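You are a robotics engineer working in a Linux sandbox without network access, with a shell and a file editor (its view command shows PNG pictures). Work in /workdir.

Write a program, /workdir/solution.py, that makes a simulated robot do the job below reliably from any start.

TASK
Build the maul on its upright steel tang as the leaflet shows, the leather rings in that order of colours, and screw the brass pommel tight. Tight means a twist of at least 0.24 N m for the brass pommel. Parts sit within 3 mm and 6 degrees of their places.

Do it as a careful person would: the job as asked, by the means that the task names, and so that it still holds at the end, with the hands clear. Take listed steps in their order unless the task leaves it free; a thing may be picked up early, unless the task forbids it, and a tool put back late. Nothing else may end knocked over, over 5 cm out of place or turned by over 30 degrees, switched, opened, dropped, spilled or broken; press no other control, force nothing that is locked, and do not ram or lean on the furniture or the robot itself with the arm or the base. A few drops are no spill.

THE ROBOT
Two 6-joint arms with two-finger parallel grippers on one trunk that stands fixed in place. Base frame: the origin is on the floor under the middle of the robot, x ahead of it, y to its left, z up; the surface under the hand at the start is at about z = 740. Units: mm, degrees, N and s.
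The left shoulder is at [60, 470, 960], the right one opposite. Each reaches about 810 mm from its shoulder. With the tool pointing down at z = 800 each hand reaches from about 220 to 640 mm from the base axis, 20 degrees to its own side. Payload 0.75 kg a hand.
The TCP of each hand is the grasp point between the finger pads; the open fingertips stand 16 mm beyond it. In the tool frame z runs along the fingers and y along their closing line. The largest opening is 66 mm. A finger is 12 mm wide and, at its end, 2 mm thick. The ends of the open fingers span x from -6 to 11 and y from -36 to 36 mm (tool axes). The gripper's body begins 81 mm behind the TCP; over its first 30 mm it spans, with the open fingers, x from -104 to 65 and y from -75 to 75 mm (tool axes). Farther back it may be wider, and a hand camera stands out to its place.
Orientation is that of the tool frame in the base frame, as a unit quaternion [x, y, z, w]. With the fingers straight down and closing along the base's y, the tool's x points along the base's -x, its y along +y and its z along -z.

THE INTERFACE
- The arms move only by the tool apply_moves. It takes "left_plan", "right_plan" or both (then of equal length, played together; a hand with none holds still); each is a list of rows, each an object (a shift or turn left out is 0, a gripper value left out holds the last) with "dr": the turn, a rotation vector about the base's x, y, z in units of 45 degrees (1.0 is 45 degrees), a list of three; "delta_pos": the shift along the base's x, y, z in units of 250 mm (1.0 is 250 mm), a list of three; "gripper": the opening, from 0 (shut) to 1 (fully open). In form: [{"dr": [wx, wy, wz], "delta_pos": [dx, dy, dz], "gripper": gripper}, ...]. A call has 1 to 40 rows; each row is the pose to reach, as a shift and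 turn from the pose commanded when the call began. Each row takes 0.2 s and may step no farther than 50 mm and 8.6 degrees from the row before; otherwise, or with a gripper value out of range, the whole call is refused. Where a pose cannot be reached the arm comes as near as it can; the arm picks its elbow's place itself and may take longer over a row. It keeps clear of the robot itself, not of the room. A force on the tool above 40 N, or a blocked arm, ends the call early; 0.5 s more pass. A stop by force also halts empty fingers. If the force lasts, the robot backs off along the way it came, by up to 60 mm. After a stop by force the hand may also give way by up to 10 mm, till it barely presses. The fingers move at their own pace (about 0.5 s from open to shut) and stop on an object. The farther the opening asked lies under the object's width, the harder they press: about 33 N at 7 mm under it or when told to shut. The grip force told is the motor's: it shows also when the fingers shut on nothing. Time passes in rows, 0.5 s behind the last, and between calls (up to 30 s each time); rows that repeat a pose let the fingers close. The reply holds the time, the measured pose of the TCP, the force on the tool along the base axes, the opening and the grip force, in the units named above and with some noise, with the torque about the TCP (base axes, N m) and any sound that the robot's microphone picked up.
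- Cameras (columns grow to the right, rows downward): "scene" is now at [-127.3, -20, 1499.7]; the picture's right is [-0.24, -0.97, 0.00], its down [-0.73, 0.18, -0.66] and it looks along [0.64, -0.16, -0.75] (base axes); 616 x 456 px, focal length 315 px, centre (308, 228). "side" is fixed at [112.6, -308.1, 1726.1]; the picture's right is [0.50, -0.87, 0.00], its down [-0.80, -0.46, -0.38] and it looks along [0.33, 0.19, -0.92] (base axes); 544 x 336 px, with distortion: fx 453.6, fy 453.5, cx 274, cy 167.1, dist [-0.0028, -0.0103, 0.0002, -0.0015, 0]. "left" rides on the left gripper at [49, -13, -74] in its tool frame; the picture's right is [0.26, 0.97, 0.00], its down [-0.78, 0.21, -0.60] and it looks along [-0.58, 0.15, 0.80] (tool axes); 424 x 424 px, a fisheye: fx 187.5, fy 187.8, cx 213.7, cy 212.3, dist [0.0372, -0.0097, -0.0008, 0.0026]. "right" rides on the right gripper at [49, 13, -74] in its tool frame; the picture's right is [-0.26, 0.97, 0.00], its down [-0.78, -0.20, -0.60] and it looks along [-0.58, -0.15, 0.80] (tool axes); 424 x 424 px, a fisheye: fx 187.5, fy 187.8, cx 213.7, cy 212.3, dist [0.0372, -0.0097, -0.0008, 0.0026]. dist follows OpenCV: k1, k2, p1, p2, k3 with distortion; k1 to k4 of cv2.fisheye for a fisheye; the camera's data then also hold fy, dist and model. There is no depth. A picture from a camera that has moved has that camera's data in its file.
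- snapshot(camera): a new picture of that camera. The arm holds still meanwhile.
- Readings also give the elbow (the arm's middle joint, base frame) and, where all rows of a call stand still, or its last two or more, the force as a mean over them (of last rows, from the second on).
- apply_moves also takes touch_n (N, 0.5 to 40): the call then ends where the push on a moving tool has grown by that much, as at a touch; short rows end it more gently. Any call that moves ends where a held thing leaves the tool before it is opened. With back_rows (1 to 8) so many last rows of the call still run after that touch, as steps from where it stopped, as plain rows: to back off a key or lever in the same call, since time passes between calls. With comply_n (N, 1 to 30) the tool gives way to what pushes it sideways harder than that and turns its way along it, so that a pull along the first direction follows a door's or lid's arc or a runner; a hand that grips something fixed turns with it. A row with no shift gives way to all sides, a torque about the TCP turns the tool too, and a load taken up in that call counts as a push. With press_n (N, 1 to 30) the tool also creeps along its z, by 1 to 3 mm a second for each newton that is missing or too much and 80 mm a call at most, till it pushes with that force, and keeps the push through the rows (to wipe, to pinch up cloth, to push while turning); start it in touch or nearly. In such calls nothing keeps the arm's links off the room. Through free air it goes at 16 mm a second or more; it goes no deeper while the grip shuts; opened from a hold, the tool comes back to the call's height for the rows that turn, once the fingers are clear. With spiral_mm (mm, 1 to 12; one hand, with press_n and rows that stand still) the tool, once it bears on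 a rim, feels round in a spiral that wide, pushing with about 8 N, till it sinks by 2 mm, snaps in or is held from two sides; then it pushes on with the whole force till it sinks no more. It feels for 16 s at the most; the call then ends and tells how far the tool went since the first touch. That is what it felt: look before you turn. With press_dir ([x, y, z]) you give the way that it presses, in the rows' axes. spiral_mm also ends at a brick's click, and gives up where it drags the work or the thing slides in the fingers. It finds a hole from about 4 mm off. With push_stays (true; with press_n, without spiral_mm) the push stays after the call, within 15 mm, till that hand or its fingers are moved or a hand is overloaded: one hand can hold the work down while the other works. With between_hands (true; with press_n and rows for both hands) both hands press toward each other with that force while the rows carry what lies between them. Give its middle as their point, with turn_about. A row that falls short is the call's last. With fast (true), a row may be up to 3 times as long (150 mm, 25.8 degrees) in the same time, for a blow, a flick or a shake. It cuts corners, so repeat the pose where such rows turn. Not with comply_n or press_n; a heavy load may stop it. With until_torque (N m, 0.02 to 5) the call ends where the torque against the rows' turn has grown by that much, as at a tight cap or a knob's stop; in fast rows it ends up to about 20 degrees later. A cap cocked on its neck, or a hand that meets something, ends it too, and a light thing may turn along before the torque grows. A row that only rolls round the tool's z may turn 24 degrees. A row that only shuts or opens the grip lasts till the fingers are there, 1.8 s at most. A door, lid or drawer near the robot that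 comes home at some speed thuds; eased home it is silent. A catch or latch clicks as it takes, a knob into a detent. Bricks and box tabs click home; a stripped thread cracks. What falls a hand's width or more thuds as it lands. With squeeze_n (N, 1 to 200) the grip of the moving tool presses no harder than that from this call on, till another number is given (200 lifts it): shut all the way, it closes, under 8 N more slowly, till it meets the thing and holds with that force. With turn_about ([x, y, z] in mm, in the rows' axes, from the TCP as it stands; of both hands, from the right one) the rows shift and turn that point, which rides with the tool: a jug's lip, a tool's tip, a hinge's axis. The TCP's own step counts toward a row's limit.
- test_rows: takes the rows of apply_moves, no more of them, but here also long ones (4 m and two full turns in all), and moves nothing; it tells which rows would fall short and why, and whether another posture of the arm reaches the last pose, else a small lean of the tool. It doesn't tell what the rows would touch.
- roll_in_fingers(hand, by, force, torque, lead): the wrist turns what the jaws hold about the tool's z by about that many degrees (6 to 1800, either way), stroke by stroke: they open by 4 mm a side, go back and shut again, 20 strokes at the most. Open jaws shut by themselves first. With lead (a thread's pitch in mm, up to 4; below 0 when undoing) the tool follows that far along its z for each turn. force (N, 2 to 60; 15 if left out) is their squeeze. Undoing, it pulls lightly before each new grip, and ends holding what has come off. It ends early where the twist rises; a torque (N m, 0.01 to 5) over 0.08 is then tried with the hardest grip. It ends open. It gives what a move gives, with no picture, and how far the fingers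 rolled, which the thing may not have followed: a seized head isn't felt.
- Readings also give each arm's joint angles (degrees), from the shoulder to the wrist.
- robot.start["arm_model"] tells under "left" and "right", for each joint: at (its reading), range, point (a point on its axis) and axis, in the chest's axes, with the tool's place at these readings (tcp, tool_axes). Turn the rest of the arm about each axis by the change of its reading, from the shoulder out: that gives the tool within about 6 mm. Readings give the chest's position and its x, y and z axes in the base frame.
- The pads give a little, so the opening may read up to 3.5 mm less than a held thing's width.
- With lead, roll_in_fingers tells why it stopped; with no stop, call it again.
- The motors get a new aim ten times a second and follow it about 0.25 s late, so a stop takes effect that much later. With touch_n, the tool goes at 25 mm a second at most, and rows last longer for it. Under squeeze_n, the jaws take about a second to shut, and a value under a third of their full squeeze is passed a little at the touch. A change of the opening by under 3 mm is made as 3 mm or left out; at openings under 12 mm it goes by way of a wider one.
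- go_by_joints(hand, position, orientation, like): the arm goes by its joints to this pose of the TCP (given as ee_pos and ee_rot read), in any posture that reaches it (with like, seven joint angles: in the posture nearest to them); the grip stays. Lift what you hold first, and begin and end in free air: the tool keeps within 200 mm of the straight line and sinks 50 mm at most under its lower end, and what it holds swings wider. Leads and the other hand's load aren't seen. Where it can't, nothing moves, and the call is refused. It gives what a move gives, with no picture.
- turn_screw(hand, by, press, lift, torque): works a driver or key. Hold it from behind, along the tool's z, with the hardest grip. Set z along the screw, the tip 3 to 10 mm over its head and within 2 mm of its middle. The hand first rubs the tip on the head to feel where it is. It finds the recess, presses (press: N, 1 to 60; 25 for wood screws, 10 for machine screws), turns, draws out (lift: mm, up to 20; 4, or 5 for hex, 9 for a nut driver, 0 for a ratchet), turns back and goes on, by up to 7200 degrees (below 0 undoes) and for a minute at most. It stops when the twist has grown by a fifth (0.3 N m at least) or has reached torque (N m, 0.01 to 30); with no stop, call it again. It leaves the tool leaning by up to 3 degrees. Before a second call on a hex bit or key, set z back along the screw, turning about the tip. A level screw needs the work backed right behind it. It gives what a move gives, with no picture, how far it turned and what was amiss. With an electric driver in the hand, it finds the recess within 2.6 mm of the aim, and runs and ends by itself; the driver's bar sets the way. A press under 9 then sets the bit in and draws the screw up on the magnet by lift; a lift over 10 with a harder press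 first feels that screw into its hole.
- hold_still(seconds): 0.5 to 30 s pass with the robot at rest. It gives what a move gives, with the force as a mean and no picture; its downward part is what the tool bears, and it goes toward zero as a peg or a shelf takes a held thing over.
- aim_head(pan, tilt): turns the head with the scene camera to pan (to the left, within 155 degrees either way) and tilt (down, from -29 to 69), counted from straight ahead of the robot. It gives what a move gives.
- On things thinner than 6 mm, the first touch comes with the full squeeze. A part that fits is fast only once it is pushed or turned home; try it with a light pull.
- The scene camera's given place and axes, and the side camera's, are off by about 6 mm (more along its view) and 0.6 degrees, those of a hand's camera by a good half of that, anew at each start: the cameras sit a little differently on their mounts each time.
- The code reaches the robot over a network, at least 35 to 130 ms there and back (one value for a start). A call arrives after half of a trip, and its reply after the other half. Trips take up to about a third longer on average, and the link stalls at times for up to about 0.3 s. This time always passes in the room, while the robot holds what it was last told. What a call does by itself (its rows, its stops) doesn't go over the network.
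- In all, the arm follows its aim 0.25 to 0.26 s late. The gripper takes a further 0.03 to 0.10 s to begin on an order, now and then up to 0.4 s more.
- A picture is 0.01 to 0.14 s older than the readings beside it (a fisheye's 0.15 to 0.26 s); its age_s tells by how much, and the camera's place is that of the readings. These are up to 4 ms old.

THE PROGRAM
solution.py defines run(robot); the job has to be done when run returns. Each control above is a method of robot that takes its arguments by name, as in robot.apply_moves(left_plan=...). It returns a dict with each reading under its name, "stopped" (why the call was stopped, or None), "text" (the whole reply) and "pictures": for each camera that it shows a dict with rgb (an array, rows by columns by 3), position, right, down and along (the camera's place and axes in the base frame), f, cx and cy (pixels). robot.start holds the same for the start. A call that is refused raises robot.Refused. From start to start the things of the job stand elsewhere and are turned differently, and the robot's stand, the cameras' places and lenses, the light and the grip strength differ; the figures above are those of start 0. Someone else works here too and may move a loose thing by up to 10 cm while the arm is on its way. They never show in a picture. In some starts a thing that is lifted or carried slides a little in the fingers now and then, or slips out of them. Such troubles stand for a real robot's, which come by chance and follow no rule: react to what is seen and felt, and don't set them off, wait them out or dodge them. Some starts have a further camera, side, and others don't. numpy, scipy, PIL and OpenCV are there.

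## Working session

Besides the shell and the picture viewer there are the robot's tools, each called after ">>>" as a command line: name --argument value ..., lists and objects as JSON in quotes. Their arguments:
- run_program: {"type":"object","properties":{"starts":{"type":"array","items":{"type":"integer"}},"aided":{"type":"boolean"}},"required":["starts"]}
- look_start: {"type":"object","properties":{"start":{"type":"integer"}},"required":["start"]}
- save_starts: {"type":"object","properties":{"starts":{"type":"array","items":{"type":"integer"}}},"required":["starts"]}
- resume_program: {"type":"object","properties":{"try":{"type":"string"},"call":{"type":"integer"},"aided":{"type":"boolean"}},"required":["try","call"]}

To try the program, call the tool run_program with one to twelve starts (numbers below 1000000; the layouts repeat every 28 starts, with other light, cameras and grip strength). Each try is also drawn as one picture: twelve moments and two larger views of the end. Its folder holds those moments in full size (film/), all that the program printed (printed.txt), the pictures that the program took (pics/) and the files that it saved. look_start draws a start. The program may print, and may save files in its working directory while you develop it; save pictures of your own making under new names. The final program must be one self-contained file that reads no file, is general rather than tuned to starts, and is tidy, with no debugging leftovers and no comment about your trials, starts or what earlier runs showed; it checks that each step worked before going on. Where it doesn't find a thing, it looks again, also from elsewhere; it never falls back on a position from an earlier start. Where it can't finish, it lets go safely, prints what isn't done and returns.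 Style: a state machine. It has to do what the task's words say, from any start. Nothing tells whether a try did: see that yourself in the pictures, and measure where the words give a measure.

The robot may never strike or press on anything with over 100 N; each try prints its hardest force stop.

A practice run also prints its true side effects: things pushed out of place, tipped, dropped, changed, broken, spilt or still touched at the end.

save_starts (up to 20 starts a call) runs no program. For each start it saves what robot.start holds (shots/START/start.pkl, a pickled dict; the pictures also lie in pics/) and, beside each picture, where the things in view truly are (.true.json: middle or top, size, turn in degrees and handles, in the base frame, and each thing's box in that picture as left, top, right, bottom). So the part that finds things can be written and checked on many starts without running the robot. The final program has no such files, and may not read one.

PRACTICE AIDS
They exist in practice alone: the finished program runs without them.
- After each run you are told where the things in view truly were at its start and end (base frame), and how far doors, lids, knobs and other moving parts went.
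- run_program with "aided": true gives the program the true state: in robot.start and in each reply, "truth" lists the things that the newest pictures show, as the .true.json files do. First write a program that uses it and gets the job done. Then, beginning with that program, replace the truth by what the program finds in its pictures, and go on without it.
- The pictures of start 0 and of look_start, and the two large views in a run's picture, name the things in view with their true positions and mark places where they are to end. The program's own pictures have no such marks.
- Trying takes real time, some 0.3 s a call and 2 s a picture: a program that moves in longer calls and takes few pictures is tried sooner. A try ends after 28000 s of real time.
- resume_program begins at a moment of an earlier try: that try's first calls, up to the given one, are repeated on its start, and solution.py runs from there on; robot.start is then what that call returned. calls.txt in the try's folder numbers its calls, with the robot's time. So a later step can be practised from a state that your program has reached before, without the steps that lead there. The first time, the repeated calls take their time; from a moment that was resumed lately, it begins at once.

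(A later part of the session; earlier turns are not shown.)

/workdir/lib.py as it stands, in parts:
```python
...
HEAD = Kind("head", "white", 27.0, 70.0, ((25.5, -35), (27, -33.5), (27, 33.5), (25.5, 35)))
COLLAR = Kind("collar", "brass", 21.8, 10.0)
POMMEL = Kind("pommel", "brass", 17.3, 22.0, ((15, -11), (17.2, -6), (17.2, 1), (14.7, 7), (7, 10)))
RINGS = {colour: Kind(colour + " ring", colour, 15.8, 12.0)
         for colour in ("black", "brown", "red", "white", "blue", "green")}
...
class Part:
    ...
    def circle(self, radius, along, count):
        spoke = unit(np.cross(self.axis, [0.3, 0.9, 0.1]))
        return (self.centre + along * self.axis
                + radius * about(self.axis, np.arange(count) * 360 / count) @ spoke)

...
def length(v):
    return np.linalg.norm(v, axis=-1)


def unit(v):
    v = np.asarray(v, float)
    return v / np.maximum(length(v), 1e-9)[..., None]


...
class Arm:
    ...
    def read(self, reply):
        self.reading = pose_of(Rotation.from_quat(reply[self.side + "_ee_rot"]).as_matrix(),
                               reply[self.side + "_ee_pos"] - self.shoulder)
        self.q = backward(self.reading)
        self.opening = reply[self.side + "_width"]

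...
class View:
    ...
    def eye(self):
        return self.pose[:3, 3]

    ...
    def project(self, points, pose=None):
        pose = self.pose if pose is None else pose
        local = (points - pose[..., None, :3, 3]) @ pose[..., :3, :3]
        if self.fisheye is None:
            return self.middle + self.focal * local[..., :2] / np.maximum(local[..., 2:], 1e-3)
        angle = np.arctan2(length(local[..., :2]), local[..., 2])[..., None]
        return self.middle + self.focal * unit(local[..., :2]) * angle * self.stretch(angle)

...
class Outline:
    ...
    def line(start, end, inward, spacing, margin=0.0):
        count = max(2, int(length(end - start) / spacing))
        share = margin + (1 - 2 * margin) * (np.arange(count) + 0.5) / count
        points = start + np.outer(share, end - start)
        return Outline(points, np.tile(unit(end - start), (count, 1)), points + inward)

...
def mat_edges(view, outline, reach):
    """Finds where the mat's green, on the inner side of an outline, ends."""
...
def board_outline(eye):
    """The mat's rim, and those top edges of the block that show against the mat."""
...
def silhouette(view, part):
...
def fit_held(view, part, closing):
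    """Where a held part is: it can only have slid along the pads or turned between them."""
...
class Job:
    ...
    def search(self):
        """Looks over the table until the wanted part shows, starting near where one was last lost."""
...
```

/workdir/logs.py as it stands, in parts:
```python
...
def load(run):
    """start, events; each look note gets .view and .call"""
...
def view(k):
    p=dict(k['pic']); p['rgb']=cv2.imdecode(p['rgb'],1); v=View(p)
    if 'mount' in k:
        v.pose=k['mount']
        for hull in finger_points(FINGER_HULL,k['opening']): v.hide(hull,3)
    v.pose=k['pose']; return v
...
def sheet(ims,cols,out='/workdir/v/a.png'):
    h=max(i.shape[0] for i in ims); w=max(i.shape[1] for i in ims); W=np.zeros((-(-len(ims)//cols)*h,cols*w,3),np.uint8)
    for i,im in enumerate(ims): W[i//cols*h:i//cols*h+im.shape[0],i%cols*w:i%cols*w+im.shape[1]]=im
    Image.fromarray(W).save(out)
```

```bash
cd /workdir; for n in 2 13; do echo == $n; sed -n '/^screw/,$p' runs/013_start$n/trace.txt | sed -n '14,24p' | cut -c1-200; done; echo == 5;  sed -n '/^screw/,$p' runs/013_start5/trace.txt | tail -n +22| cut -c1-190; echo == 19;  sed -n '/^screw\|^choose/,$p' runs/013_start19/trace.txt | grep -A12 -m1 'roll_in' | cut -c1-420
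```

```text
== 2
     stroke True yaw -25 off [ 0.6  0.1  0.2 -0.6  0.2  4.6] [ -7.4 -11.1   0.2] [0.07, -0.01, 0.1] w 33.60 [(array([  0.,   1., 953.]), 0, 170.0)]
     stroke True yaw -25 off [ 0.4  0.2 -0.4 -0.1  0.3 -0.2] [ -8.1 -10.6  -0.6] [0.03, -0.14, 0.04] w 33.80 [(array([  0.,   1., 952.]), 0, 45.0)]
     stroke True yaw -25 off [ 0.3  0.1 -0.1  1.7 -0.6  0.4] [ -7.9 -12.2  -1. ] [-0.05, -0.05, 0.06] w 34.20 [(array([  3.,  -1., 952.]), 1, -80.0)]
     stroke True yaw -25 off [ 0.7 -0.2 -0.2  1.1 -0.5  2.9] [ -8.2 -12.   -0.9] [-0.21, -0.06, 0.02] w 34.40 [(array([  2.,   0., 951.]), 1, 154.0)]
     stroke True yaw -25 off [ 0.7  0.6  0.2 -0.1  0.  -0.4] [ -9.6 -12.3   0. ] [-0.22, 0.16, 0.14] w 34.00 [(array([  0.,   0., 951.]), 0, 27.0)]
   >> call 176 apply_moves stopped in row 34 (right hand): the held thing left the tool; the commanded pose is now the measured one ['stopped in row 34 (right hand): the held thing left the tool; the 
     stroke False yaw -24 off [ 1.7 -1.2  1.2  1.5  2.5  9. ] [4.3 5.3 1.3] [0.01, 0.08, 0.02] w 0.00 [(array([-32.,  19., 951.]), 11, 7.0)]
   !! Trouble('the fingers do not close on the pommel')
recover [call 182, 473 s]
choose [call 185, 477 s]
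screw [call 185, 477 s]
== 13
     stroke True yaw -46 off [ 0.4  0.7  0.4 -0.6  1.8 -1.4] [ -8.7 -11.7  -0.2] [0.05, 0.0, 0.34] w 34.40 [(array([  1.,   2., 951.]), 1, -102.0)]
   >> call 146 apply_moves stopped in row 3 (right hand): the torque grew by the amount asked; the commanded pose is now the measured one ['stopped in row 3 (right hand): the torque grew by the amount
     stroke False yaw 120 off [ -0.1   0.1 166.8   2.5  -5.   -0. ] [-12.   -5.3  -3.9] [0.08, -0.2, -0.11] w 33.80 [(array([  1.,   1., 951.]), 1, -101.0)]
   >> call 153 apply_moves stopped in row 10 (right hand): the torque grew by the amount asked; the commanded pose is now the measured one ['stopped in row 10 (right hand): the torque grew by the amou
     stroke False yaw 84 off [ -2.4   0.5 131.   -5.8  -1.7   1.8] [-5.4 -2.   0.5] [0.03, -0.16, -0.08] w 33.60 [(array([ -6.,  -3., 951.]), 2, -102.0)]
   >> call 160 apply_moves stopped in row 11 (right hand): the torque grew by the amount asked; the commanded pose is now the measured one ['stopped in row 11 (right hand): the torque grew by the amou
     stroke False yaw 87 off [ -2.4   0.8 133.6  -4.6 -13.7  -4.1] [-6.6 -3.2 -2.1] [-0.05, -0.1, -0.05] w 33.40 [(array([ -4.,   0., 951.]), 1, -101.0)]
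   >> call 167 apply_moves stopped in row 19 (right hand): the held thing left the tool; the commanded pose is now the measured one ['heard: thud', 'stopped in row 19 (right hand): the held thing left
     stroke False yaw 32 off [ -3.3  -0.7  79.2 -12.2 -10.9  -0.1] [-2.3 -3.1  1.3] [0.05, -0.06, 0.06] w 0.00 [(array([-173., -101.,  769.]), 91, -58.0)]
   !! Trouble('the fingers do not close on the pommel')
recover [call 171, 413 s]
== 5
     stroke True yaw 0 off [ 0.4 -0.4 -0.4  1.4  0.3  0.9] [-7.7 -8.7 -0.8] [-0.01, -0.09, 0.04] w 33.80 [(array([  2.,   1., 953.]), 1, -13.0)]
     stroke True yaw 0 off [ 0.5 -0.1 -0.5  1.7 -0.7 -1.2] [ -7.2 -10.1   0.7] [0.03, -0.09, 0.09] w 34.20 [(array([  1.,   0., 952.]), 0, -91.0)]
     stroke True yaw 0 off [ 0.4 -0.1 -0.   0.6 -0.4  0.2] [-5.1 -8.2 -0.4] [0.08, -0.03, 0.08] w 33.40 [(array([  0.,   1., 952.]), 0, -167.0)]
     stroke True yaw 0 off [ 0.6 -0.2 -0.6  1.2 -0.8 -0.1] [-7.6 -8.7  0.6] [0.08, -0.05, 0.11] w 34.20 [(array([  2.,   0., 952.]), 0, 113.0)]
     stroke True yaw 0 off [ 0.6  0.2 -0.7  0.7 -0.9 -0.4] [-8.2 -8.9 -0.4] [0.09, -0.01, 0.04] w 34.20 [(array([  0.,   0., 951.]), 0, 36.0)]
     stroke True yaw 0 off [ 0.6 -0.2 -0.5  0.4 -0.6  0.7] [-6.8 -9.2  0.3] [0.05, -0.09, 0.13] w 33.40 [(array([  1.,   0., 951.]), 0, -44.0)]
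     stroke True yaw 0 off [ 0.7  0.1 -0.9  1.6 -1.2  0.8] [-7.3 -9.3 -1. ] [0.04, -0.11, 0.04] w 34.60 [(array([  2.,  -1., 951.]), 1, -123.0)]
     stroke True yaw 0 off [ 0.6 -0.1 -0.3  0.8 -0.4 -0.4] [-6.8 -9.7 -0.2] [0.09, -0.03, 0.18] w 33.80 [(array([ -1.,   0., 951.]), 0, -173.0)]
     stroke True yaw 0 off [ 0.5 -0.4 -0.6  4.6 -3.9  2.7] [-6.7 -9.3 -0.5] [-0.02, -0.09, 0.2] w 30.00 [(array([-12.,  -2., 952.]), 4, -172.0)]
   >> call 201 apply_moves stopped in row 9 (right hand): the torque grew by the amount asked; the commanded pose is now the measured one ['stopped in row 9 (right hand): the torque grew by 
     stroke False yaw 44 off [ 0.1  0.1 44.4  3.1 -2.4  0.5] [ 0.3  0.8 -0.1] [-0.02, -0.18, -0.01] w 33.40 [(array([ -2.,  -1., 951.]), 1, -172.0)]
   >> call 208 apply_moves stopped in row 9 (right hand): the torque grew by the amount asked; the commanded pose is now the measured one ['stopped in row 9 (right hand): the torque grew by 
     stroke False yaw 49 off [-0.8 -0.1 49.8 -2.5 -6.5  3.3] [-7.8 -3.8 -0.9] [0.05, -0.1, -0.06] w 33.80 [(array([ -4.,  -1., 951.]), 1, -173.0)]
check_pommel [call 210, 496 s]
   stacked pommel [ -0.   -0.5 950.7] 0 s0.92 err [-0.  -0.5 -0.3] tilt 0
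   open -12 at -12.29 off [ 1.4 -1.8 -0.2] [-6.1 -6.5  0.9] [0.06, -0.06, 0.05] 48.60 [(array([  0.,   0., 951.]), 0, -172.0)]
   open -6 at -6.60 off [ 2.  -1.2 -6.3] [ 7.7  7.9 -2. ] [-0.03, 0.09, -0.05] 48.60 [(array([  0.,   0., 951.]), 0, -172.0)]
   open -3 at -3.17 off [ 1.8 -2.1 -6.8] [ 7.1  8.7 -0.7] [-0.05, 0.09, -0.07] 48.60 [(array([  0.,   0., 951.]), 0, -172.0)]
   undo -1 at -1.20 off [ 1.1 -2.3 -6.3] [ 5.4  3.5 -1.7] [-0.15, 0.14, -0.06] 34.60 [(array([  1.,  -3., 951.]), 1, -170.0)]
   undo 1 at 0.70 off [ 1.  -2.2 -6.4] [ 0.5  0.6 -2.3] [-0.1, 0.0, 0.01] 34.60 [(array([  1.,  -3., 951.]), 1, -168.0)]
   undo 3 at 2.62 off [ 0.7 -2.6 -6.1] [-3.2 -0.3 -2.9] [-0.06, -0.04, -0.28] 34.60 [(array([  1.,  -3., 951.]), 1, -168.0)]
   undo 5 at 4.82 off [-0.2 -2.8 -5.8] [-2.6 -0.8 -3.3] [-0.09, 0.03, -0.26] 34.60 [(array([  0.,  -3., 951.]), 1, -168.0)]
   undo 8 at 8.03 off [ 0.8 -2.  -5.6] [-8.2 -4.8 -0.2] [-0.02, -0.07, -0.27] 34.20 [(array([  1.,  -2., 951.]), 1, -168.0)]
   undo 12 at 12.04 off [ 0.4 -1.9 -5.7] [-9.9 -5.   0.5] [-0.07, -0.08, -0.11] 33.80 [(array([  1.,  -2., 951.]), 1, -168.0)]
   undo 18 at 17.89 off [ 0.7 -2.2 -5.8] [-9.  -4.9  0.3] [-0.1, -0.13, -0.38] 33.40 [(array([  1.,  -3., 951.]), 1, -168.0)]
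   undo 26 at 25.70 off [ 0.7 -2.1 -5.6] [-9.4 -5.4 -0.2] [-0.08, -0.19, -0.4] 33.40 [(array([  1.,  -3., 951.]), 1, -160.0)]
   do 22 at 22.43 off [-0.6  0.6 -6. ] [11.4  7.2  0.4] [0.06, -0.16, 0.11] 33.40 [(array([  0.,   0., 951.]), 0, -164.0)]
   do 16 at 16.81 off [-0.5  0.6 -5.9] [10.5  5.4 -0.3] [0.05, 0.04, 0.4] 33.40 [(array([  0.,   0., 951.]), 0, -169.0)]
   do 10 at 10.79 off [-0.4  1.3 -6.1] [10.8  5.9  0.3] [0.0, 0.1, 0.51] 33.40 [(array([ -1.,   0., 951.]), 0, -173.0)]
   do 6 at 6.79 off [ 0.   1.2 -6.1] [8.9 5.1 0.2] [0.02, -0.09, 0.52] 33.80 [(array([ -1.,  -1., 951.]), 0, -173.0)]
   do 3 at 3.62 off [ 0.2  1.8 -6.1] [ 9.8  6.5 -0.2] [0.06, 0.02, 0.53] 33.80 [(array([ -2.,  -1., 951.]), 1, -173.0)]
   do 0 at 0.57 off [ 0.   1.2 -5.9] [ 9.8  6.1 -0.1] [0.07, -0.11, 0.43] 33.80 [(array([ -3.,  -2., 951.]), 1, -173.0)]
   do -3 at -2.71 off [ 0.2  0.2 -5.7] [9.6 6.6 0.3] [0.0, -0.1, 0.08] 33.40 [(array([ -4.,  -3., 951.]), 2, -173.0)]
   do -6 at -5.95 off [-0.6 -2.5 -5.6] [-5.2 -5.8 -4.8] [0.04, -0.1, 0.16] 33.10 [(array([ -6.,  -6., 952.]), 3, -172.0)]
   do -10 at -10.29 off [ 1.2 -2.6 -5.6] [-6.1 -8.3  0.4] [-0.02, -0.03, 0.29] 32.70 [(array([ -6.,  -6., 952.]), 3, -173.0)]
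   do -15 at -14.90 off [-1.  -1.1 -5.6] [-5.5 -7.1 -0.3] [0.05, -0.05, 0.38] 33.10 [(array([-10.,  -5., 952.]), 3, -172.0)]
   do -22 at -22.08 off [ 0.2 -2.  -5.6] [-5.5 -8.2 -0.6] [0.09, 0.0, 0.23] 30.80 [(array([-13.,  -6., 952.]), 4, -172.0)]
   do -30 at -30.16 off [ 0.4 -0.5 -5.3] [-4.  -7.   0.6] [0.1, 0.01, 0.2] 30.80 [(array([-15.,  -2., 952.]), 5, -172.0)]
   open -15 at -15.84 off [ 1.  -2.  -4.3] [ 7.   9.  -2.2] [-0.04, 0.05, -0.1] 48.60 [(array([  0.,   0., 951.]), 0, -171.0)]
   open 10 at 10.08 off [0.7 0.2 0.5] [-6.8 -3.8  0.4] [0.0, -0.03, -0.06] 48.60 [(array([  0.,   0., 951.]), 0, -171.0)]
   open 0 at 0.03 off [ 0.2 -0.6 -6.7] [ 8.8  6.  -0.8] [-0.09, 0.1, 0.01] 48.60 [(array([  0.,   0., 951.]), 0, -171.0)]
   open -6 at -6.10 off [ 1.5 -1.1 -0.7] [-0.7 -1.1 -1.9] [0.03, -0.04, 0.06] 48.60 [(array([  0.,   0., 951.]), 0, -171.0)]
finish [call 246, 557 s]
== 19
   >> call 90 roll_in_fingers None ['fingers rolled: 198.0', 'strokes: 5']
roll 197.80 [(array([  0.,   0., 958.]), 0, -159.0)] [3.7 3.5 1.2] [-0.09, 0.02, 0.03]
   >> call 91 roll_in_fingers None ['fingers rolled: 8.0', 'strokes: 3']
roll 262.80 [(array([  0.,   0., 958.]), 0, -163.0)] [1.9 0.4 1.6] [0.02, 0.07, 0.02]
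   >> call 92 roll_in_fingers None ['fingers rolled: 40.0', 'strokes: 3']
roll 323.30 [(array([  0.,   0., 957.]), 0, 161.0)] [-2.4 -1.3  0.2] [-0.01, -0.1, 0.04]
   >> call 93 roll_in_fingers None ['fingers rolled: 165.0', 'strokes: 5']
roll 395.50 [(array([  0.,   0., 957.]), 0, -3.0)] [3.3 1.6 1.9] [-0.03, 0.06, -0.02]
check_pommel [call 98, 420 s]
   stacked pommel [ -0.7   0.1 960.3] 0 s0.96 err [-0.7  0.1  3.3] tilt 0
   !! Trouble('the pommel has stuck above its seat')
recover [call 99, 420 s]
choose [call 102, 423 s]
```

View /workdir/runs/013_start2/film.png

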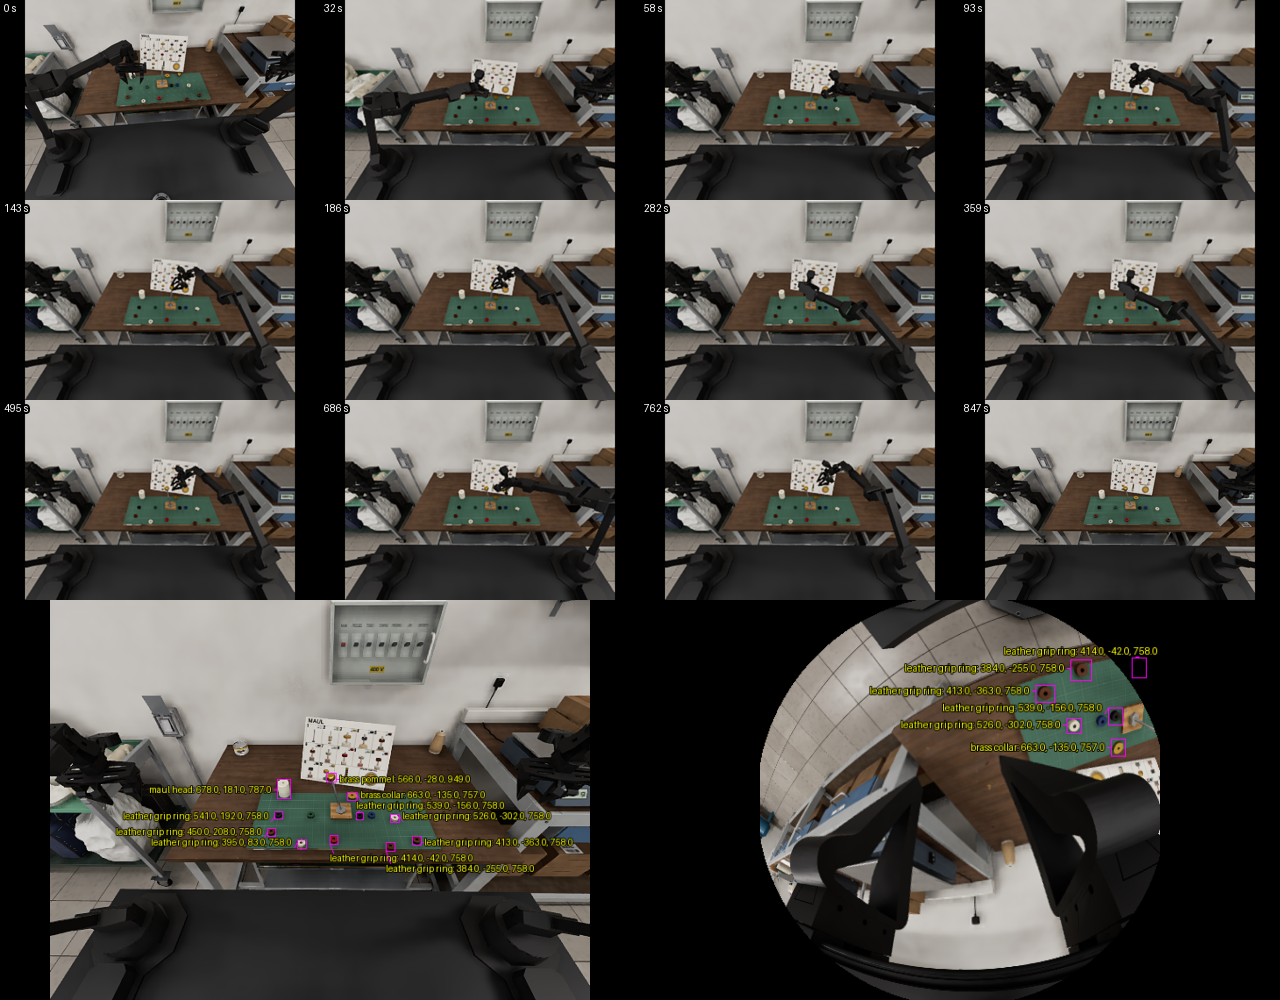

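```bash
cd /workdir; for n in 18 22 26; do echo == $n; grep -B14 -m1 'row 1 steps' runs/013_start$n/trace.txt | cut -c1-190; done; echo == 1;  grep -B14 -A30 -m1 'left the tool' runs/013_start1/trace.txt | cut -c1-190
```

```text
== 18
approach [call 86, 140 s] left pommel [-101.7  179.1  763. ] 0 s0.73 err [0.3 1.1 0. ] tilt 0 direct merit 61.38 yaw 30 tilt 40
pick [call 89, 144 s] left pommel [-102.3  177.9  763. ] 0 s0.67 err [-0.3 -0.1  0. ] tilt 0 direct merit 61.13 yaw 29 tilt 40
   width 33.70 held [2.3 0.  9.6]
thread [call 97, 154 s]
   held pommel [ -0.6   2.2 978.1] 1 s0.92 err [-2.6  2.2  2.1] tilt 0 change [-1.2  1.   0.3]
   held pommel [ -1.8   0.4 970.6] 1 s0.80 err [-2.8  2.4  0.6] tilt 1 change [-0.6  0.4  0.3]
     c [  1.3  -0.2 954.2] off [ 1.2 -0.2  5.2] [10.9 -7.9  0.8]
     c [  3.8  -1.8 954.5] off [ 3.6 -1.6 10.4] [ 6.2 -3.8  8.1]
     c [  4.6  -1.8 954. ] off [ 4.3 -1.6 14.9] [ 2.3 -0.7  7.1]
   held pommel [  0.5  -0.2 979.9] 4 s0.64 err [-3.5  2.8  0.9] tilt 2 change [-0.  -0.   0.1]
   held pommel [ -0.5   0.5 973.1] 1 s0.56 err [-3.5  2.5  1.1] tilt 3 change [-0.6  0.4  0.2]
     c [  0.6  -0.3 954.9] off [ 0.5 -0.3  5.9] [-1.9  0.8  3.7]
     c [  2.6  -1.  955.1] off [ 2.4 -0.9 11. ] [ 3.1 -2.4  6.9]
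     c [  3.7  -1.9 955.3] off [ 3.4 -1.7 16.2] [-0.9  0.6  8.1]
   !! Refused('row 1 steps farther than a row can; nothing moved')
== 22
   + black ring [-274.5   88.7  746. ] 0 s0.76 err [-78.5 -11.3  -8. ] tilt 42
   + white ring [130.4 266.  752.5] 24 s0.50 err [155.4  -4.   -5.5] tilt 0
   + brown ring [130.3 311.2 754.7] 29 s0.49 err [156.3 -34.8  -3.3] tilt 0
   + white ring [-202.9  212.3  752. ] 16 s0.49 err [ -6.9 112.3  -2. ] tilt 42
   + white ring [-180.8  243.4  767.8] 90 s0.46 err [-110.8   59.4    9.8] tilt 0
   - brown ring [128.4 231.8 754.2] 34 s0.54 err [153.4 -38.2  -3.8] tilt 0
pick [call 140, 249 s] left brown ring [-23.5 343.9 757.9] 0 s0.96 err [ 2.5 -2.1 -0.1] tilt 0 direct merit 45.45 yaw -107 tilt 54
   width 28.70 held [ 5.1  0.  13.2]
thread [call 149, 260 s]
   held brown ring [  2.1  -0.8 971.2] 3 s0.88 err [ 1.1 -3.8 -1.8] tilt 0 change [ 0.4 -0.8 -0.6]
   held brown ring [  0.5  -1.4 960. ] 1 s0.94 err [ 1.5 -4.4 -1. ] tilt 3 change [ 0.2 -0.6 -0.1]
     c [  0.1  -1.3 951.4] off [ 0.  -1.2  2.3] [ 3.7 -4.1  4.6]
     c [  1.   -1.4 951.4] off [ 0.8 -1.2  7.1] [ 3.4 -4.8  6.6]
     c [  1.4  -1.7 951.2] off [ 1.2 -1.5 11.9] [ 3.  -4.4  8.1]
   !! Refused('row 1 steps farther than a row can; nothing moved')
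== 26
     c [  0.    0.5 879.8] off [0.1 0.5 0.8] [ 0.4 -0.9  2.4]
inspect [call 196, 338 s]
   stacked white ring [  0.   -0.2 885.6] 0 s0.72 err [ 0.  -0.2 -0.4] tilt 0
choose [call 197, 338 s]
approach [call 197, 338 s] left red ring [-67.  347.6 758. ] 0 s0.89 err [ 0.  -0.4  0. ] tilt 0 direct merit 42.37 yaw -108 tilt 60
   - brown ring [133.9 204.  758. ] 0 s0.60 err [158.9 -66.    0. ] tilt 0
pick [call 201, 352 s] left red ring [-68.8 345.9 758. ] 0 s0.96 err [-1.8 -2.1 -0. ] tilt 0 direct merit 43.16 yaw -107 tilt 59
   width 30.90 held [ 5.1 -0.  13.2]
thread [call 207, 360 s]
   held red ring [  2.1  -1.9 971.5] 1 s0.92 err [ 1.1 -3.9 -1.5] tilt 1 change [ 1.8 -2.9  0.3]
   held red ring [  0.3  -0.8 964.7] 3 s0.93 err [ 2.3 -4.8 -1.3] tilt 0 change [ 0.5 -0.3 -0.7]
     c [  2.5  -0.3 951.9] off [ 2.3 -0.2  2.7] [ 2.2 -3.6  4.3]
     c [  1.9  -1.3 951.7] off [ 1.7 -1.1  7.4] [ 3.2 -2.7  8.6]
     c [  1.6  -1.  951.8] off [ 1.4 -0.8 12.4] [-5.2  5.4  8.2]
   !! Refused('row 1 steps farther than a row can; nothing moved')
== 1
     c [ -1.3  -1.3 947.7] off [-1.3 -1.2 -1.3] [1.2 0.7 1.8]
     c [ -0.3  -1.  942.8] off [-0.3 -1.  -1.2] [-4.3 -4.2 -1.9]
lower [call 58, 92 s]
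     c [ -0.7  -1.  776. ] off [-0.7 -1.   0. ] [-2.3 -3.3  1.1]
     c [ -0.3  -0.4 765.3] off [-0.5 -0.5  2.3] [-3.6 -4.1  4.9]
inspect [call 62, 103 s]
   stacked head [  0.1  -0.4 798.4] 0 s0.77 err [ 0.1 -0.4 -0.6] tilt 0
choose [call 63, 103 s]
approach [call 63, 103 s] right collar [  40.3 -189.4  757. ] 0 s0.74 err [ 0.3 -0.4 -0. ] tilt 0 direct merit 61.44 yaw 96 tilt 40
   + brown ring [ 129.2 -217.1  754.7] 37 s0.64 err [154.2 -87.1  -3.3] tilt 0
   + brown ring [ 34.  -41.6 767.8] 90 s0.53 err [59.  88.4  9.8] tilt 0
pick [call 67, 118 s] right collar [  39.5 -187.5  756.9] 0 s0.92 err [-0.5  1.5 -0.1] tilt 0 direct merit 60.36 yaw 95 tilt 39
   width 42.70 held [ 6.   0.  14.5]
thread [call 73, 126 s]
   >> call 74 apply_moves stopped in row 18 (right hand): the held thing left the tool; the commanded pose is now the measured one ['stopped in row 18 (right hand): the held thing left the t
   !! Trouble('the right arm was stopped: stopped in row 18 (right hand): the held thing left the tool; the commanded pose is now the measured one')
recover [call 74, 131 s]
search [call 76, 134 s]
   + collar [   8.9 -192.   757. ] 0 s0.83 err [ 0.9  0.  -0. ] tilt 0
   + brown ring [ 125.  -334.   756.3] 50 s0.58 err [209.  -18.   -1.7] tilt 0
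   + brown ring [ 128.8 -248.   754.9] 38 s0.57 err [ 153.8 -118.    -3.1] tilt 0
   - white ring [ 126.1 -281.3  755.3] 43 s0.49 err [210.1  34.7  -2.7] tilt 0
   - brown ring [ 34.  -41.6 767.8] 90 s0.53 err [59.  88.4  9.8] tilt 0
choose [call 78, 136 s]
approach [call 78, 136 s] right collar [   8.9 -192.   757. ] 0 s0.83 err [ 0.9  0.  -0. ] tilt 0 direct merit 61.40 yaw -101 tilt 39
   + brown ring [-229.9 -185.9  755.8] 90 s0.64 err [-56.9  61.1  -2.2] tilt 0
   + black ring [-274.2 -282.1  746. ] 0 s0.50 err [-101.2  -35.1  -12. ] tilt 0
   + brown ring [-200.3 -190.2  758. ] 0 s0.46 err [-27.3  56.8   0. ] tilt 0
pick [call 81, 146 s] right collar [   7.7 -194.6  756.9] 0 s0.72 err [-0.3 -2.6 -0.1] tilt 0 direct merit 59.81 yaw -102 tilt 39
   width 42.40 held [ 6.1 -0.  14.9]
thread [call 87, 155 s]
   held collar [ -1.8  -0.4 968.3] 1 s1.00 err [ 0.2  0.6 -1.7] tilt 0 change [ 0.6 -1.   0.2]
   held collar [  0.3  -1.  963.6] 0 s1.01 err [ 1.3  0.  -1.4] tilt 1 change [ 0.3 -0.2 -0.2]
     c [  0.2   0.8 949.3] off [0.2 0.8 0.3] [0.8 0.6 3.1]
     c [ -0.2   0.2 943.8] off [-0.2  0.3 -0.2] [1.1 0.7 2.6]
lower [call 95, 167 s]
     c [ -1.1  -1.1 847.2] off [-1.  -1.2  1.2] [2.2 1.1 2.8]
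     c [ -1.7  -1.8 834. ] off [-1.7 -1.8  1. ] [1.  0.2 2.8]
inspect [call 99, 175 s]
   stacked collar [  0.9  -0.1 836.9] 0 s0.88 err [ 0.9 -0.1 -2.1] tilt 0
choose [call 100, 175 s]
approach [call 100, 175 s] right black ring [-26.  270.1 758. ] 0 s0.94 err [-1.   0.1 -0. ] tilt 0 direct merit 61.86 yaw 47 tilt 34
   + brown ring [-15.7 378.9 753.1] 30 s0.62 err [  9.3 108.9  -4.9] tilt 0
   + brown ring [129.2 122.2 753.3] 29 s0.48 err [154.2  -7.8  -4.7] tilt 0
pick [call 103, 180 s] right black ring [-25.7 270.3 757.9] 0 s0.97 err [-0.7  0.3 -0.1] tilt 0 direct merit 60.06 yaw 47 tilt 34
```

```bash
cd /workdir; cat > /tmp/st.py <<'E'
import sys,re,glob,numpy as np
np.set_printoptions(precision=1,suppress=True,linewidth=200)
for d in sorted(glob.glob('/workdir/runs/%s_*'%sys.argv[1])):
    L=open(d+'/trace.txt').read().split('\n'); out=[]; 
    for i,l in enumerate(L):
        if l.startswith('pick'): m=re.search(r'\] (left|right) (\S+).*tilt (\d+)$',l); side,name,tilt=m.groups()
        if l.startswith('thread'):
            j=i+1; H=[]
            while j<len(L) and L[j].startswith(' '):
                if 'held ' in L[j] and 'err' in L[j]: H.append(np.array(re.search(r'err \[(.*?)\]',L[j]).group(1).split(),float))
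                j+=1
            if len(H)>1: out.append('%s %s%s n%d (%.1f %.1f %.1f)'%(name[:3],side[0],tilt,len(H)//2,*H[1]))
    print(d[-8:],' | '.join(out))
E
python3 /tmp/st.py 013; for n in 20 21; do grep -B7 -A4 'not where' runs/013_start$n/trace.txt | cut -c1-170; done; grep -A12 'stacked collar' runs/013_start21/trace.txt | head -22| cut -c1-170
```

```text
3_start0 pom r35 n2 (-1.5 -1.1 -0.2)
3_start1 hea r59 n1 (0.4 0.1 0.7) | col r39 n1 (1.3 0.0 -1.4) | bla r34 n1 (0.9 0.0 -1.9) | bro r34 n1 (1.2 -0.2 -1.6) | bro r34 n1 (0.7 0.3 -2.2) | whi r34 n1 (0.4 0.5 -2.0) | red r34 n1 (0.8 0.0 -2.1) | whi r34 n1 (-0.2 -0.6 -2.0) | bro r34 n1 (1.3 0.1 -1.9) | bla r34 n2 (1.3 0.4 -2.5)
_start13 pom r35 n3 (-3.0 -1.7 1.0)
_start14 hea r59 n1 (1.1 0.3 0.0) | col r39 n1 (3.4 -0.5 -1.9) | bla r12 n1 (2.6 -0.1 -3.0) | bro r34 n1 (2.4 0.3 -2.8) | bro r34 n1 (1.7 -0.4 -3.1) | whi r34 n1 (1.5 -0.1 -2.2) | red r18 n1 (2.4 -0.3 -2.3) | whi r34 n1 (1.2 -0.1 -1.2) | bro r10 n1 (6.5 1.3 -3.0) | bla l49 n1 (2.5 -2.5 -1.3)
_start18 pom l40 n1 (-3.9 2.4 1.4) | pom l40 n2 (-2.8 2.4 0.6)
_start19 pom r35 n3 (-2.4 -0.9 0.9)
3_start2 pom r35 n3 (-2.5 -0.8 1.4)
_start20 hea l65 n1 (-0.3 1.3 -0.8) | col r39 n1 (1.6 -0.1 -0.6) | bla r34 n1 (0.7 0.2 -1.1) | bro r34 n1 (1.5 -0.1 -0.4) | bro r34 n1 (1.1 0.4 -1.2) | whi r4 n1 (-0.2 0.0 -0.3) | red l59 n1 (-0.0 0.7 0.0) | whi r19 n1 (0.2 -0.1 -0.3)
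_start21 hea l64 n1 (-0.2 0.0 0.1) | col r29 n7 (5.3 0.5 -3.7) | col r39 n1 (1.6 -0.4 -1.5) | bla r34 n1 (2.1 0.2 -1.6) | bro r34 n1 (0.9 0.1 -1.2) | bro r34 n1 (1.3 -0.3 -1.9) | whi r34 n1 (1.0 0.1 -1.2) | red r44 n1 (0.7 -0.5 -0.9) | whi r34 n1 (0.6 -0.1 -1.7)
_start22 hea r59 n1 (1.9 -0.1 0.3) | col r39 n1 (0.4 1.6 -1.1) | bla r34 n1 (0.9 0.1 -0.7) | bro r34 n1 (1.0 -0.4 -1.1) | bro l54 n1 (1.5 -4.4 -1.0)
_start26 hea r60 n1 (1.4 0.8 0.0) | col r39 n1 (0.7 1.8 -1.2) | bla r34 n1 (1.2 0.2 -1.2) | bro r7 n1 (1.3 0.1 -1.0) | bro r34 n1 (0.6 0.5 -0.2) | whi r34 n1 (0.1 -0.3 -0.0) | red l59 n1 (2.3 -4.8 -1.3)
3_start5 pom r45 n1 (-1.6 -2.0 -0.2)
     c [ -0.8  -0.7 903.5] off [-0.8 -0.7  0.5] [-0.1 -0.1  3.2]
inspect [call 247, 401 s]
   stacked white ring [  0.   -0.2 909.5] 0 s0.73 err [ 0.  -0.2 -0.5] tilt 0
choose [call 248, 401 s]
approach [call 248, 401 s] right brown ring [-198.3 -339.8  754.6] 36 s0.70 err [-173.3 -209.8   -3.4] tilt 0 direct merit 45.50 yaw -160 tilt 14
   + head [-216.1 -201.2  775. ] 0 s0.46 err [-216.1 -200.2  -24. ] tilt 0
pick [call 252, 413 s] right brown ring [-198.3 -339.8  754.6] 36 s0.70 err [-173.3 -209.8   -3.4] tilt 0 direct merit 45.23 yaw -160 tilt 14
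   !! Trouble('the brown ring is not where it was')
recover [call 254, 415 s]
   - head [-216.1 -201.2  775. ] 0 s0.46 err [-216.1 -200.2  -24. ] tilt 0
choose [call 257, 418 s]
approach [call 257, 418 s] right brown ring [-198.3 -339.8  754.6] 36 s0.70 err [-173.3 -209.8   -3.4] tilt 0 direct merit 45.53 yaw -154 tilt 16
     c [  0.1  -0.2 843.2] off [-0.  -0.3  5.2] [-2.5 -2.8  4.4]
inspect [call 205, 318 s]
   stacked black ring [  0.9   0.  848.6] 0 s0.82 err [ 1.9  0.  -1.4] tilt 0
choose [call 206, 318 s]
approach [call 206, 318 s] right brown ring [-145.6   63.   758. ] 0 s0.95 err [ 0.4  1.  -0. ] tilt 0 direct merit 62.57 yaw 23 tilt 34
   + brown ring [-155.4  383.9  758. ] 0 s0.46 err [-11.4 114.9   0. ] tilt 0
pick [call 209, 323 s] right brown ring [-145.5   62.5  757.9] 0 s0.99 err [ 0.5  0.5 -0.1] tilt 0 direct merit 61.56 yaw 23 tilt 34
   !! Trouble('the brown ring is not where it was')
recover [call 211, 325 s]
   + brown ring [-93.2  20.5 758. ] 0 s0.96 err [ 0.8 -0.5 -0. ] tilt 0
   + green ring [-26. 129. 758.] 0 s0.72 err [-1. -1. -0.] tilt 0
   - brown ring [-145.5   62.5  757.9] 0 s0.99 err [-51.5  41.5  -0.1] tilt 0
   stacked collar [ -0.1  -0.1 837.8] 0 s0.01 err [101.9   4.9  80.8] tilt 180
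   stacked collar [ -0.1  -0.2 834.6] 0 s0.00 err [101.9   4.8  77.6] tilt 180
   stacked collar [  0.5  -0.6 836.8] 0 s0.00 err [102.5   4.4  79.8] tilt 180
   stacked collar [ -0.2   1.  835.7] 0 s0.00 err [101.8   6.   78.7] tilt 180
search [call 141, 215 s]
   + brown ring [ 123.8 -190.   756.7] 53 s0.54 err [148.8 -60.   -1.3] tilt 0
   + brown ring [ 125.1 -322.1  756. ] 48 s0.48 err [137.1   0.9  -2. ] tilt 0
   + brown ring [ 123.7 -245.8  755.7] 48 s0.45 err [135.7  77.2  -2.3] tilt 0
   + brown ring [ 123.8 -275.7  755.7] 49 s0.47 err [135.8  47.3  -2.3] tilt 0
   - brown ring [ 123.8 -321.4  755.8] 49 s0.48 err [135.8   1.6  -2.2] tilt 0
   - brown ring [ 123.7 -248.2  755.7] 48 s0.45 err [135.7  74.8  -2.3] tilt 0
   - brown ring [ 123.8 -275.7  755.7] 49 s0.47 err [135.8  47.3  -2.3] tilt 0
   + brown ring [ 126.6 -313.1  755.2] 42 s0.48 err [138.6   9.9  -2.8] tilt 0
   + collar [-100.7   -3.3  757. ] 0 s0.72 err [ 1.3  1.7 -0. ] tilt 180
choose [call 153, 240 s]
approach [call 153, 240 s] right collar [-100.7   -3.3  757. ] 0 s0.72 err [ 1.3  1.7 -0. ] tilt 180 direct merit 61.72 yaw -23 tilt 39
--
   stacked collar [  0.5  -0.  837.1] 0 s0.84 err [ 1.5 -0.  -1.9] tilt 180
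choose [call 177, 276 s]
approach [call 177, 276 s] right black ring [ -11.6 -323.   758. ] 0 s0.97 err [0.4 0.  0. ] tilt 0 direct merit 62.92 yaw -66 tilt 35
pick [call 180, 282 s] right black ring [ -12.2 -323.   758. ] 0 s0.98 err [-0.2  0.  -0. ] tilt 0 direct merit 62.32 yaw -66 tilt 34
   width 28.60 held [ 4.4  0.  13.5]
```

```bash
cd /workdir; cat >> logs.py <<'E'
KINDS={k.name:k for k in [HEAD,COLLAR,POMMEL,*RINGS.values()]}
def tang_of(st): return np.array([t['centre'] for t in st['truth'] if t['name']=='maul tang'][0])*[1,1,0]
def true_of(k,tang,part):
    L=[t for t in k['truth'] if part.kind.name.split()[-1] in t['name']]
    t=min(L,key=lambda t:length(np.array(t['centre'])-tang-part.centre)); return np.array(t['centre'])-tang,t['tilt']
def helds(run,tag='held'):
    st,ev=load(run); tang=tang_of(st); out=[]
    for t,n,k in ev:
        if t=='look': look=k
        if t=='state': state=k['name']
        if t==tag:
            p=Part(KINDS[k['part'][0]],*k['part'][1:]); out.append(dict(run=run,n=n,look=look,part=p,closing=k.get('closing'),true=true_of(look,tang,p),state=state,tang=tang))
    return out
def crop(v,c,half=60,zoom=4,marks=()):
    c=v.project(c[None])[0]; M=np.array([[zoom,0,(half-c[0])*zoom],[0,zoom,(half-c[1])*zoom]])
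    im=cv2.warpAffine(np.clip(v.rgb,0,255).astype(np.uint8),M,(2*half*zoom,)*2,flags=cv2.INTER_CUBIC); im=(255*(im/255.)**.7).astype(np.uint8)
    for pts,col in marks:
        for p in v.project(pts): cv2.circle(im,tuple((M@np.r_[p,1]).round().astype(int).tolist()),1,col,-1)
    return im
E
cat > /tmp/a.py <<'E'
import sys; sys.path.insert(0,'/workdir')
from logs import *
ims=[]
for run,idx in (('013_start22',-1),('013_start26',-1),('013_start21',3),('013_start14',17),('013_start14',7),('013_start2',1)):
    h=[h for h in helds(run) if h['state']=='thread'][idx]; v=view(h['look']); f=fit_held(v,h['part'],h['closing']); t=Part(f.kind,h['true'][0],f.axis)
    print(run,h['n'],f.kind.name,f.centre,h['true'],'eye',v.eye,'mount',h['look']['mount'][:3,3])
    tg=np.array([[0,0,z] for z in range(900,954,3)]); side=unit(np.cross(Z,v.eye))*4
    ims.append(crop(v,f.centre-10*Z,70,3,[(silhouette(v,f).points,(255,0,0)),(silhouette(v,t).points,(0,255,0)),(np.vstack([tg+side,tg-side]),(0,255,255))]))
sheet(ims,3)
E
python3 /tmp/a.py
```

```text
013_start22 154 brown ring [  0.5  -1.4 960. ] (array([ -1.,   3., 961.]), 3) eye [-70.6  68.2 967.6] mount [ 50.6 -14.5 -72.7]
013_start26 212 red ring [  0.3  -0.8 964.7] (array([ -2.,   4., 966.]), 0) eye [-57.4  82.8 971.5] mount [ 47.7 -10.5 -74.2]
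013_start21 76 collar [  1.3   1.5 963.3] (array([ -4.,   1., 967.]), 3) eye [-107.3   -2.5  979.7] mount [ 52.9  17.6 -74.7]
013_start14 260 brown ring [  1.5   0.3 964. ] (array([ -5.,  -1., 967.]), 1) eye [-95.9  -9.  980.9] mount [ 45.2  15.6 -68.8]
013_start14 128 brown ring [  0.4  -0.7 968.2] (array([ -2.,  -1., 971.]), 1) eye [ -83.    -6.3 1011.9] mount [ 45.2  15.6 -68.8]
013_start2 54 pommel [  0.5   0.2 971.4] (array([  3.,   1., 970.]), 1) eye [ -75.5  -41.8 1011.8] mount [ 48.   13.7 -72.3]
```

View /workdir/v/a.png

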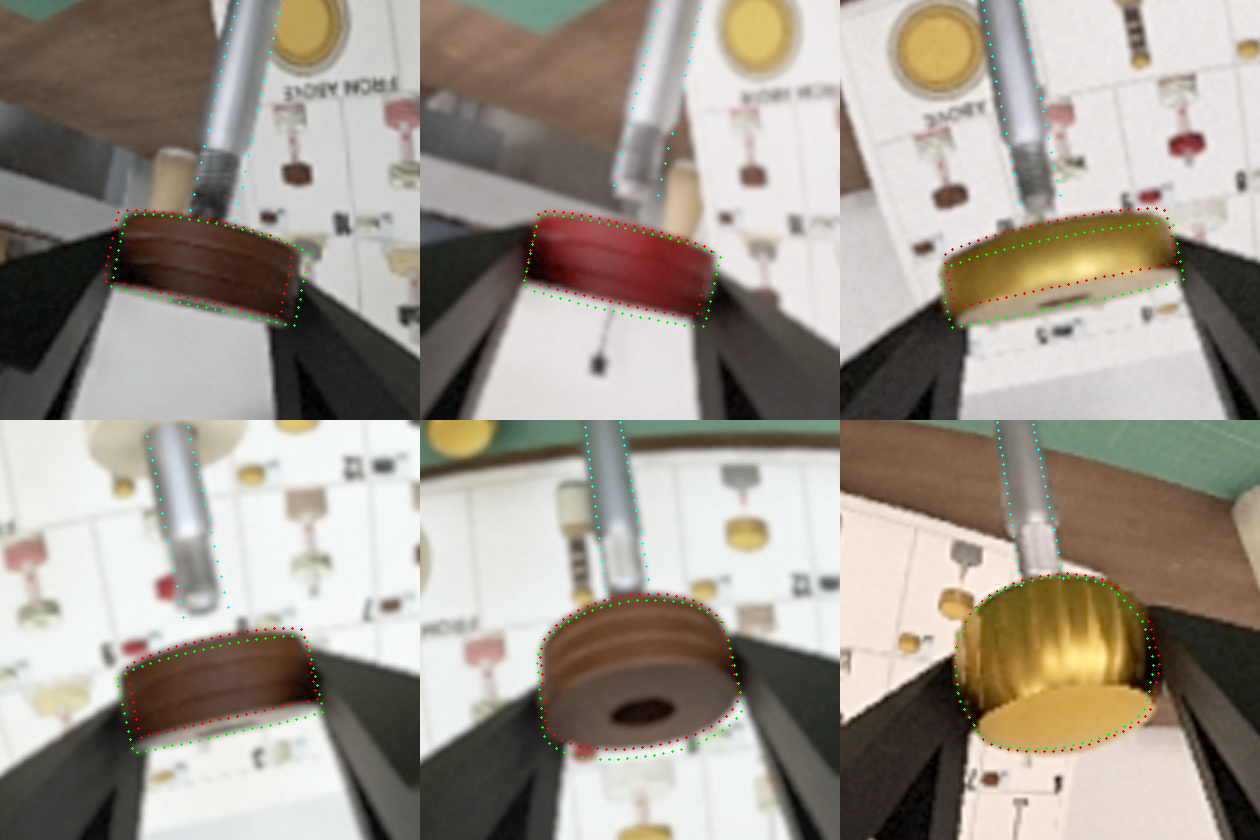

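```bash
cd /workdir; cat > /tmp/a.py <<'E'
import sys; sys.path.insert(0,'/workdir')
from logs import *
ims=[]
for run,idx in (('013_start26',-1),('013_start21',3),('013_start14',17),('013_start14',7)):
    h=[h for h in helds(run) if h['state']=='thread'][idx]; v=view(h['look']); o=board_outline(v.eye); e,nrm,f=mat_edges(v,o,2)
    im=cv2.resize(np.clip(v.rgb,0,255).astype(np.uint8),None,fx=1.5,fy=1.5,interpolation=cv2.INTER_CUBIC); err=np.sum((e-v.project(o.points))*nrm,-1)
    for p,n_,r in zip(e[f],nrm[f],err[f]): cv2.line(im,tuple(((p+.5)*1.5-.5).round().astype(int).tolist()),tuple(((p+.5)*1.5-.5+n_*r*20).round().astype(int).tolist()),(255,0,0),1)
    I=h['look']['info']; C=np.linalg.inv(I+1e-6*np.eye(6)); print(run,f.sum(),'sd',np.sqrt(np.diag(C)).round(2).tolist(),'corr',h['look']['corr'])
    ims.append(im)
sheet(ims,2)
E
python3 /tmp/a.py
```

```text
013_start26 69 sd [93.09, 36.72, 75.19, 726.72, 992.75, 680.68] corr [-0.1 -0.1  0.2  0.9  0.1  0.4]
013_start21 80 sd [2.14, 0.59, 2.13, 2.59, 10.41, 2.05] corr [ 0.  -0.   0.  -0.   0.2 -0.8]
013_start14 67 sd [0.31, 1.14, 0.3, 5.52, 1.47, 2.57] corr [ 0.  -0.   0.1 -0.1  0.   0.2]
013_start14 123 sd [0.17, 0.56, 0.14, 2.91, 0.78, 1.15] corr [ 0.3 -0.   0.1 -0.4 -0.6 -0.3]
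```

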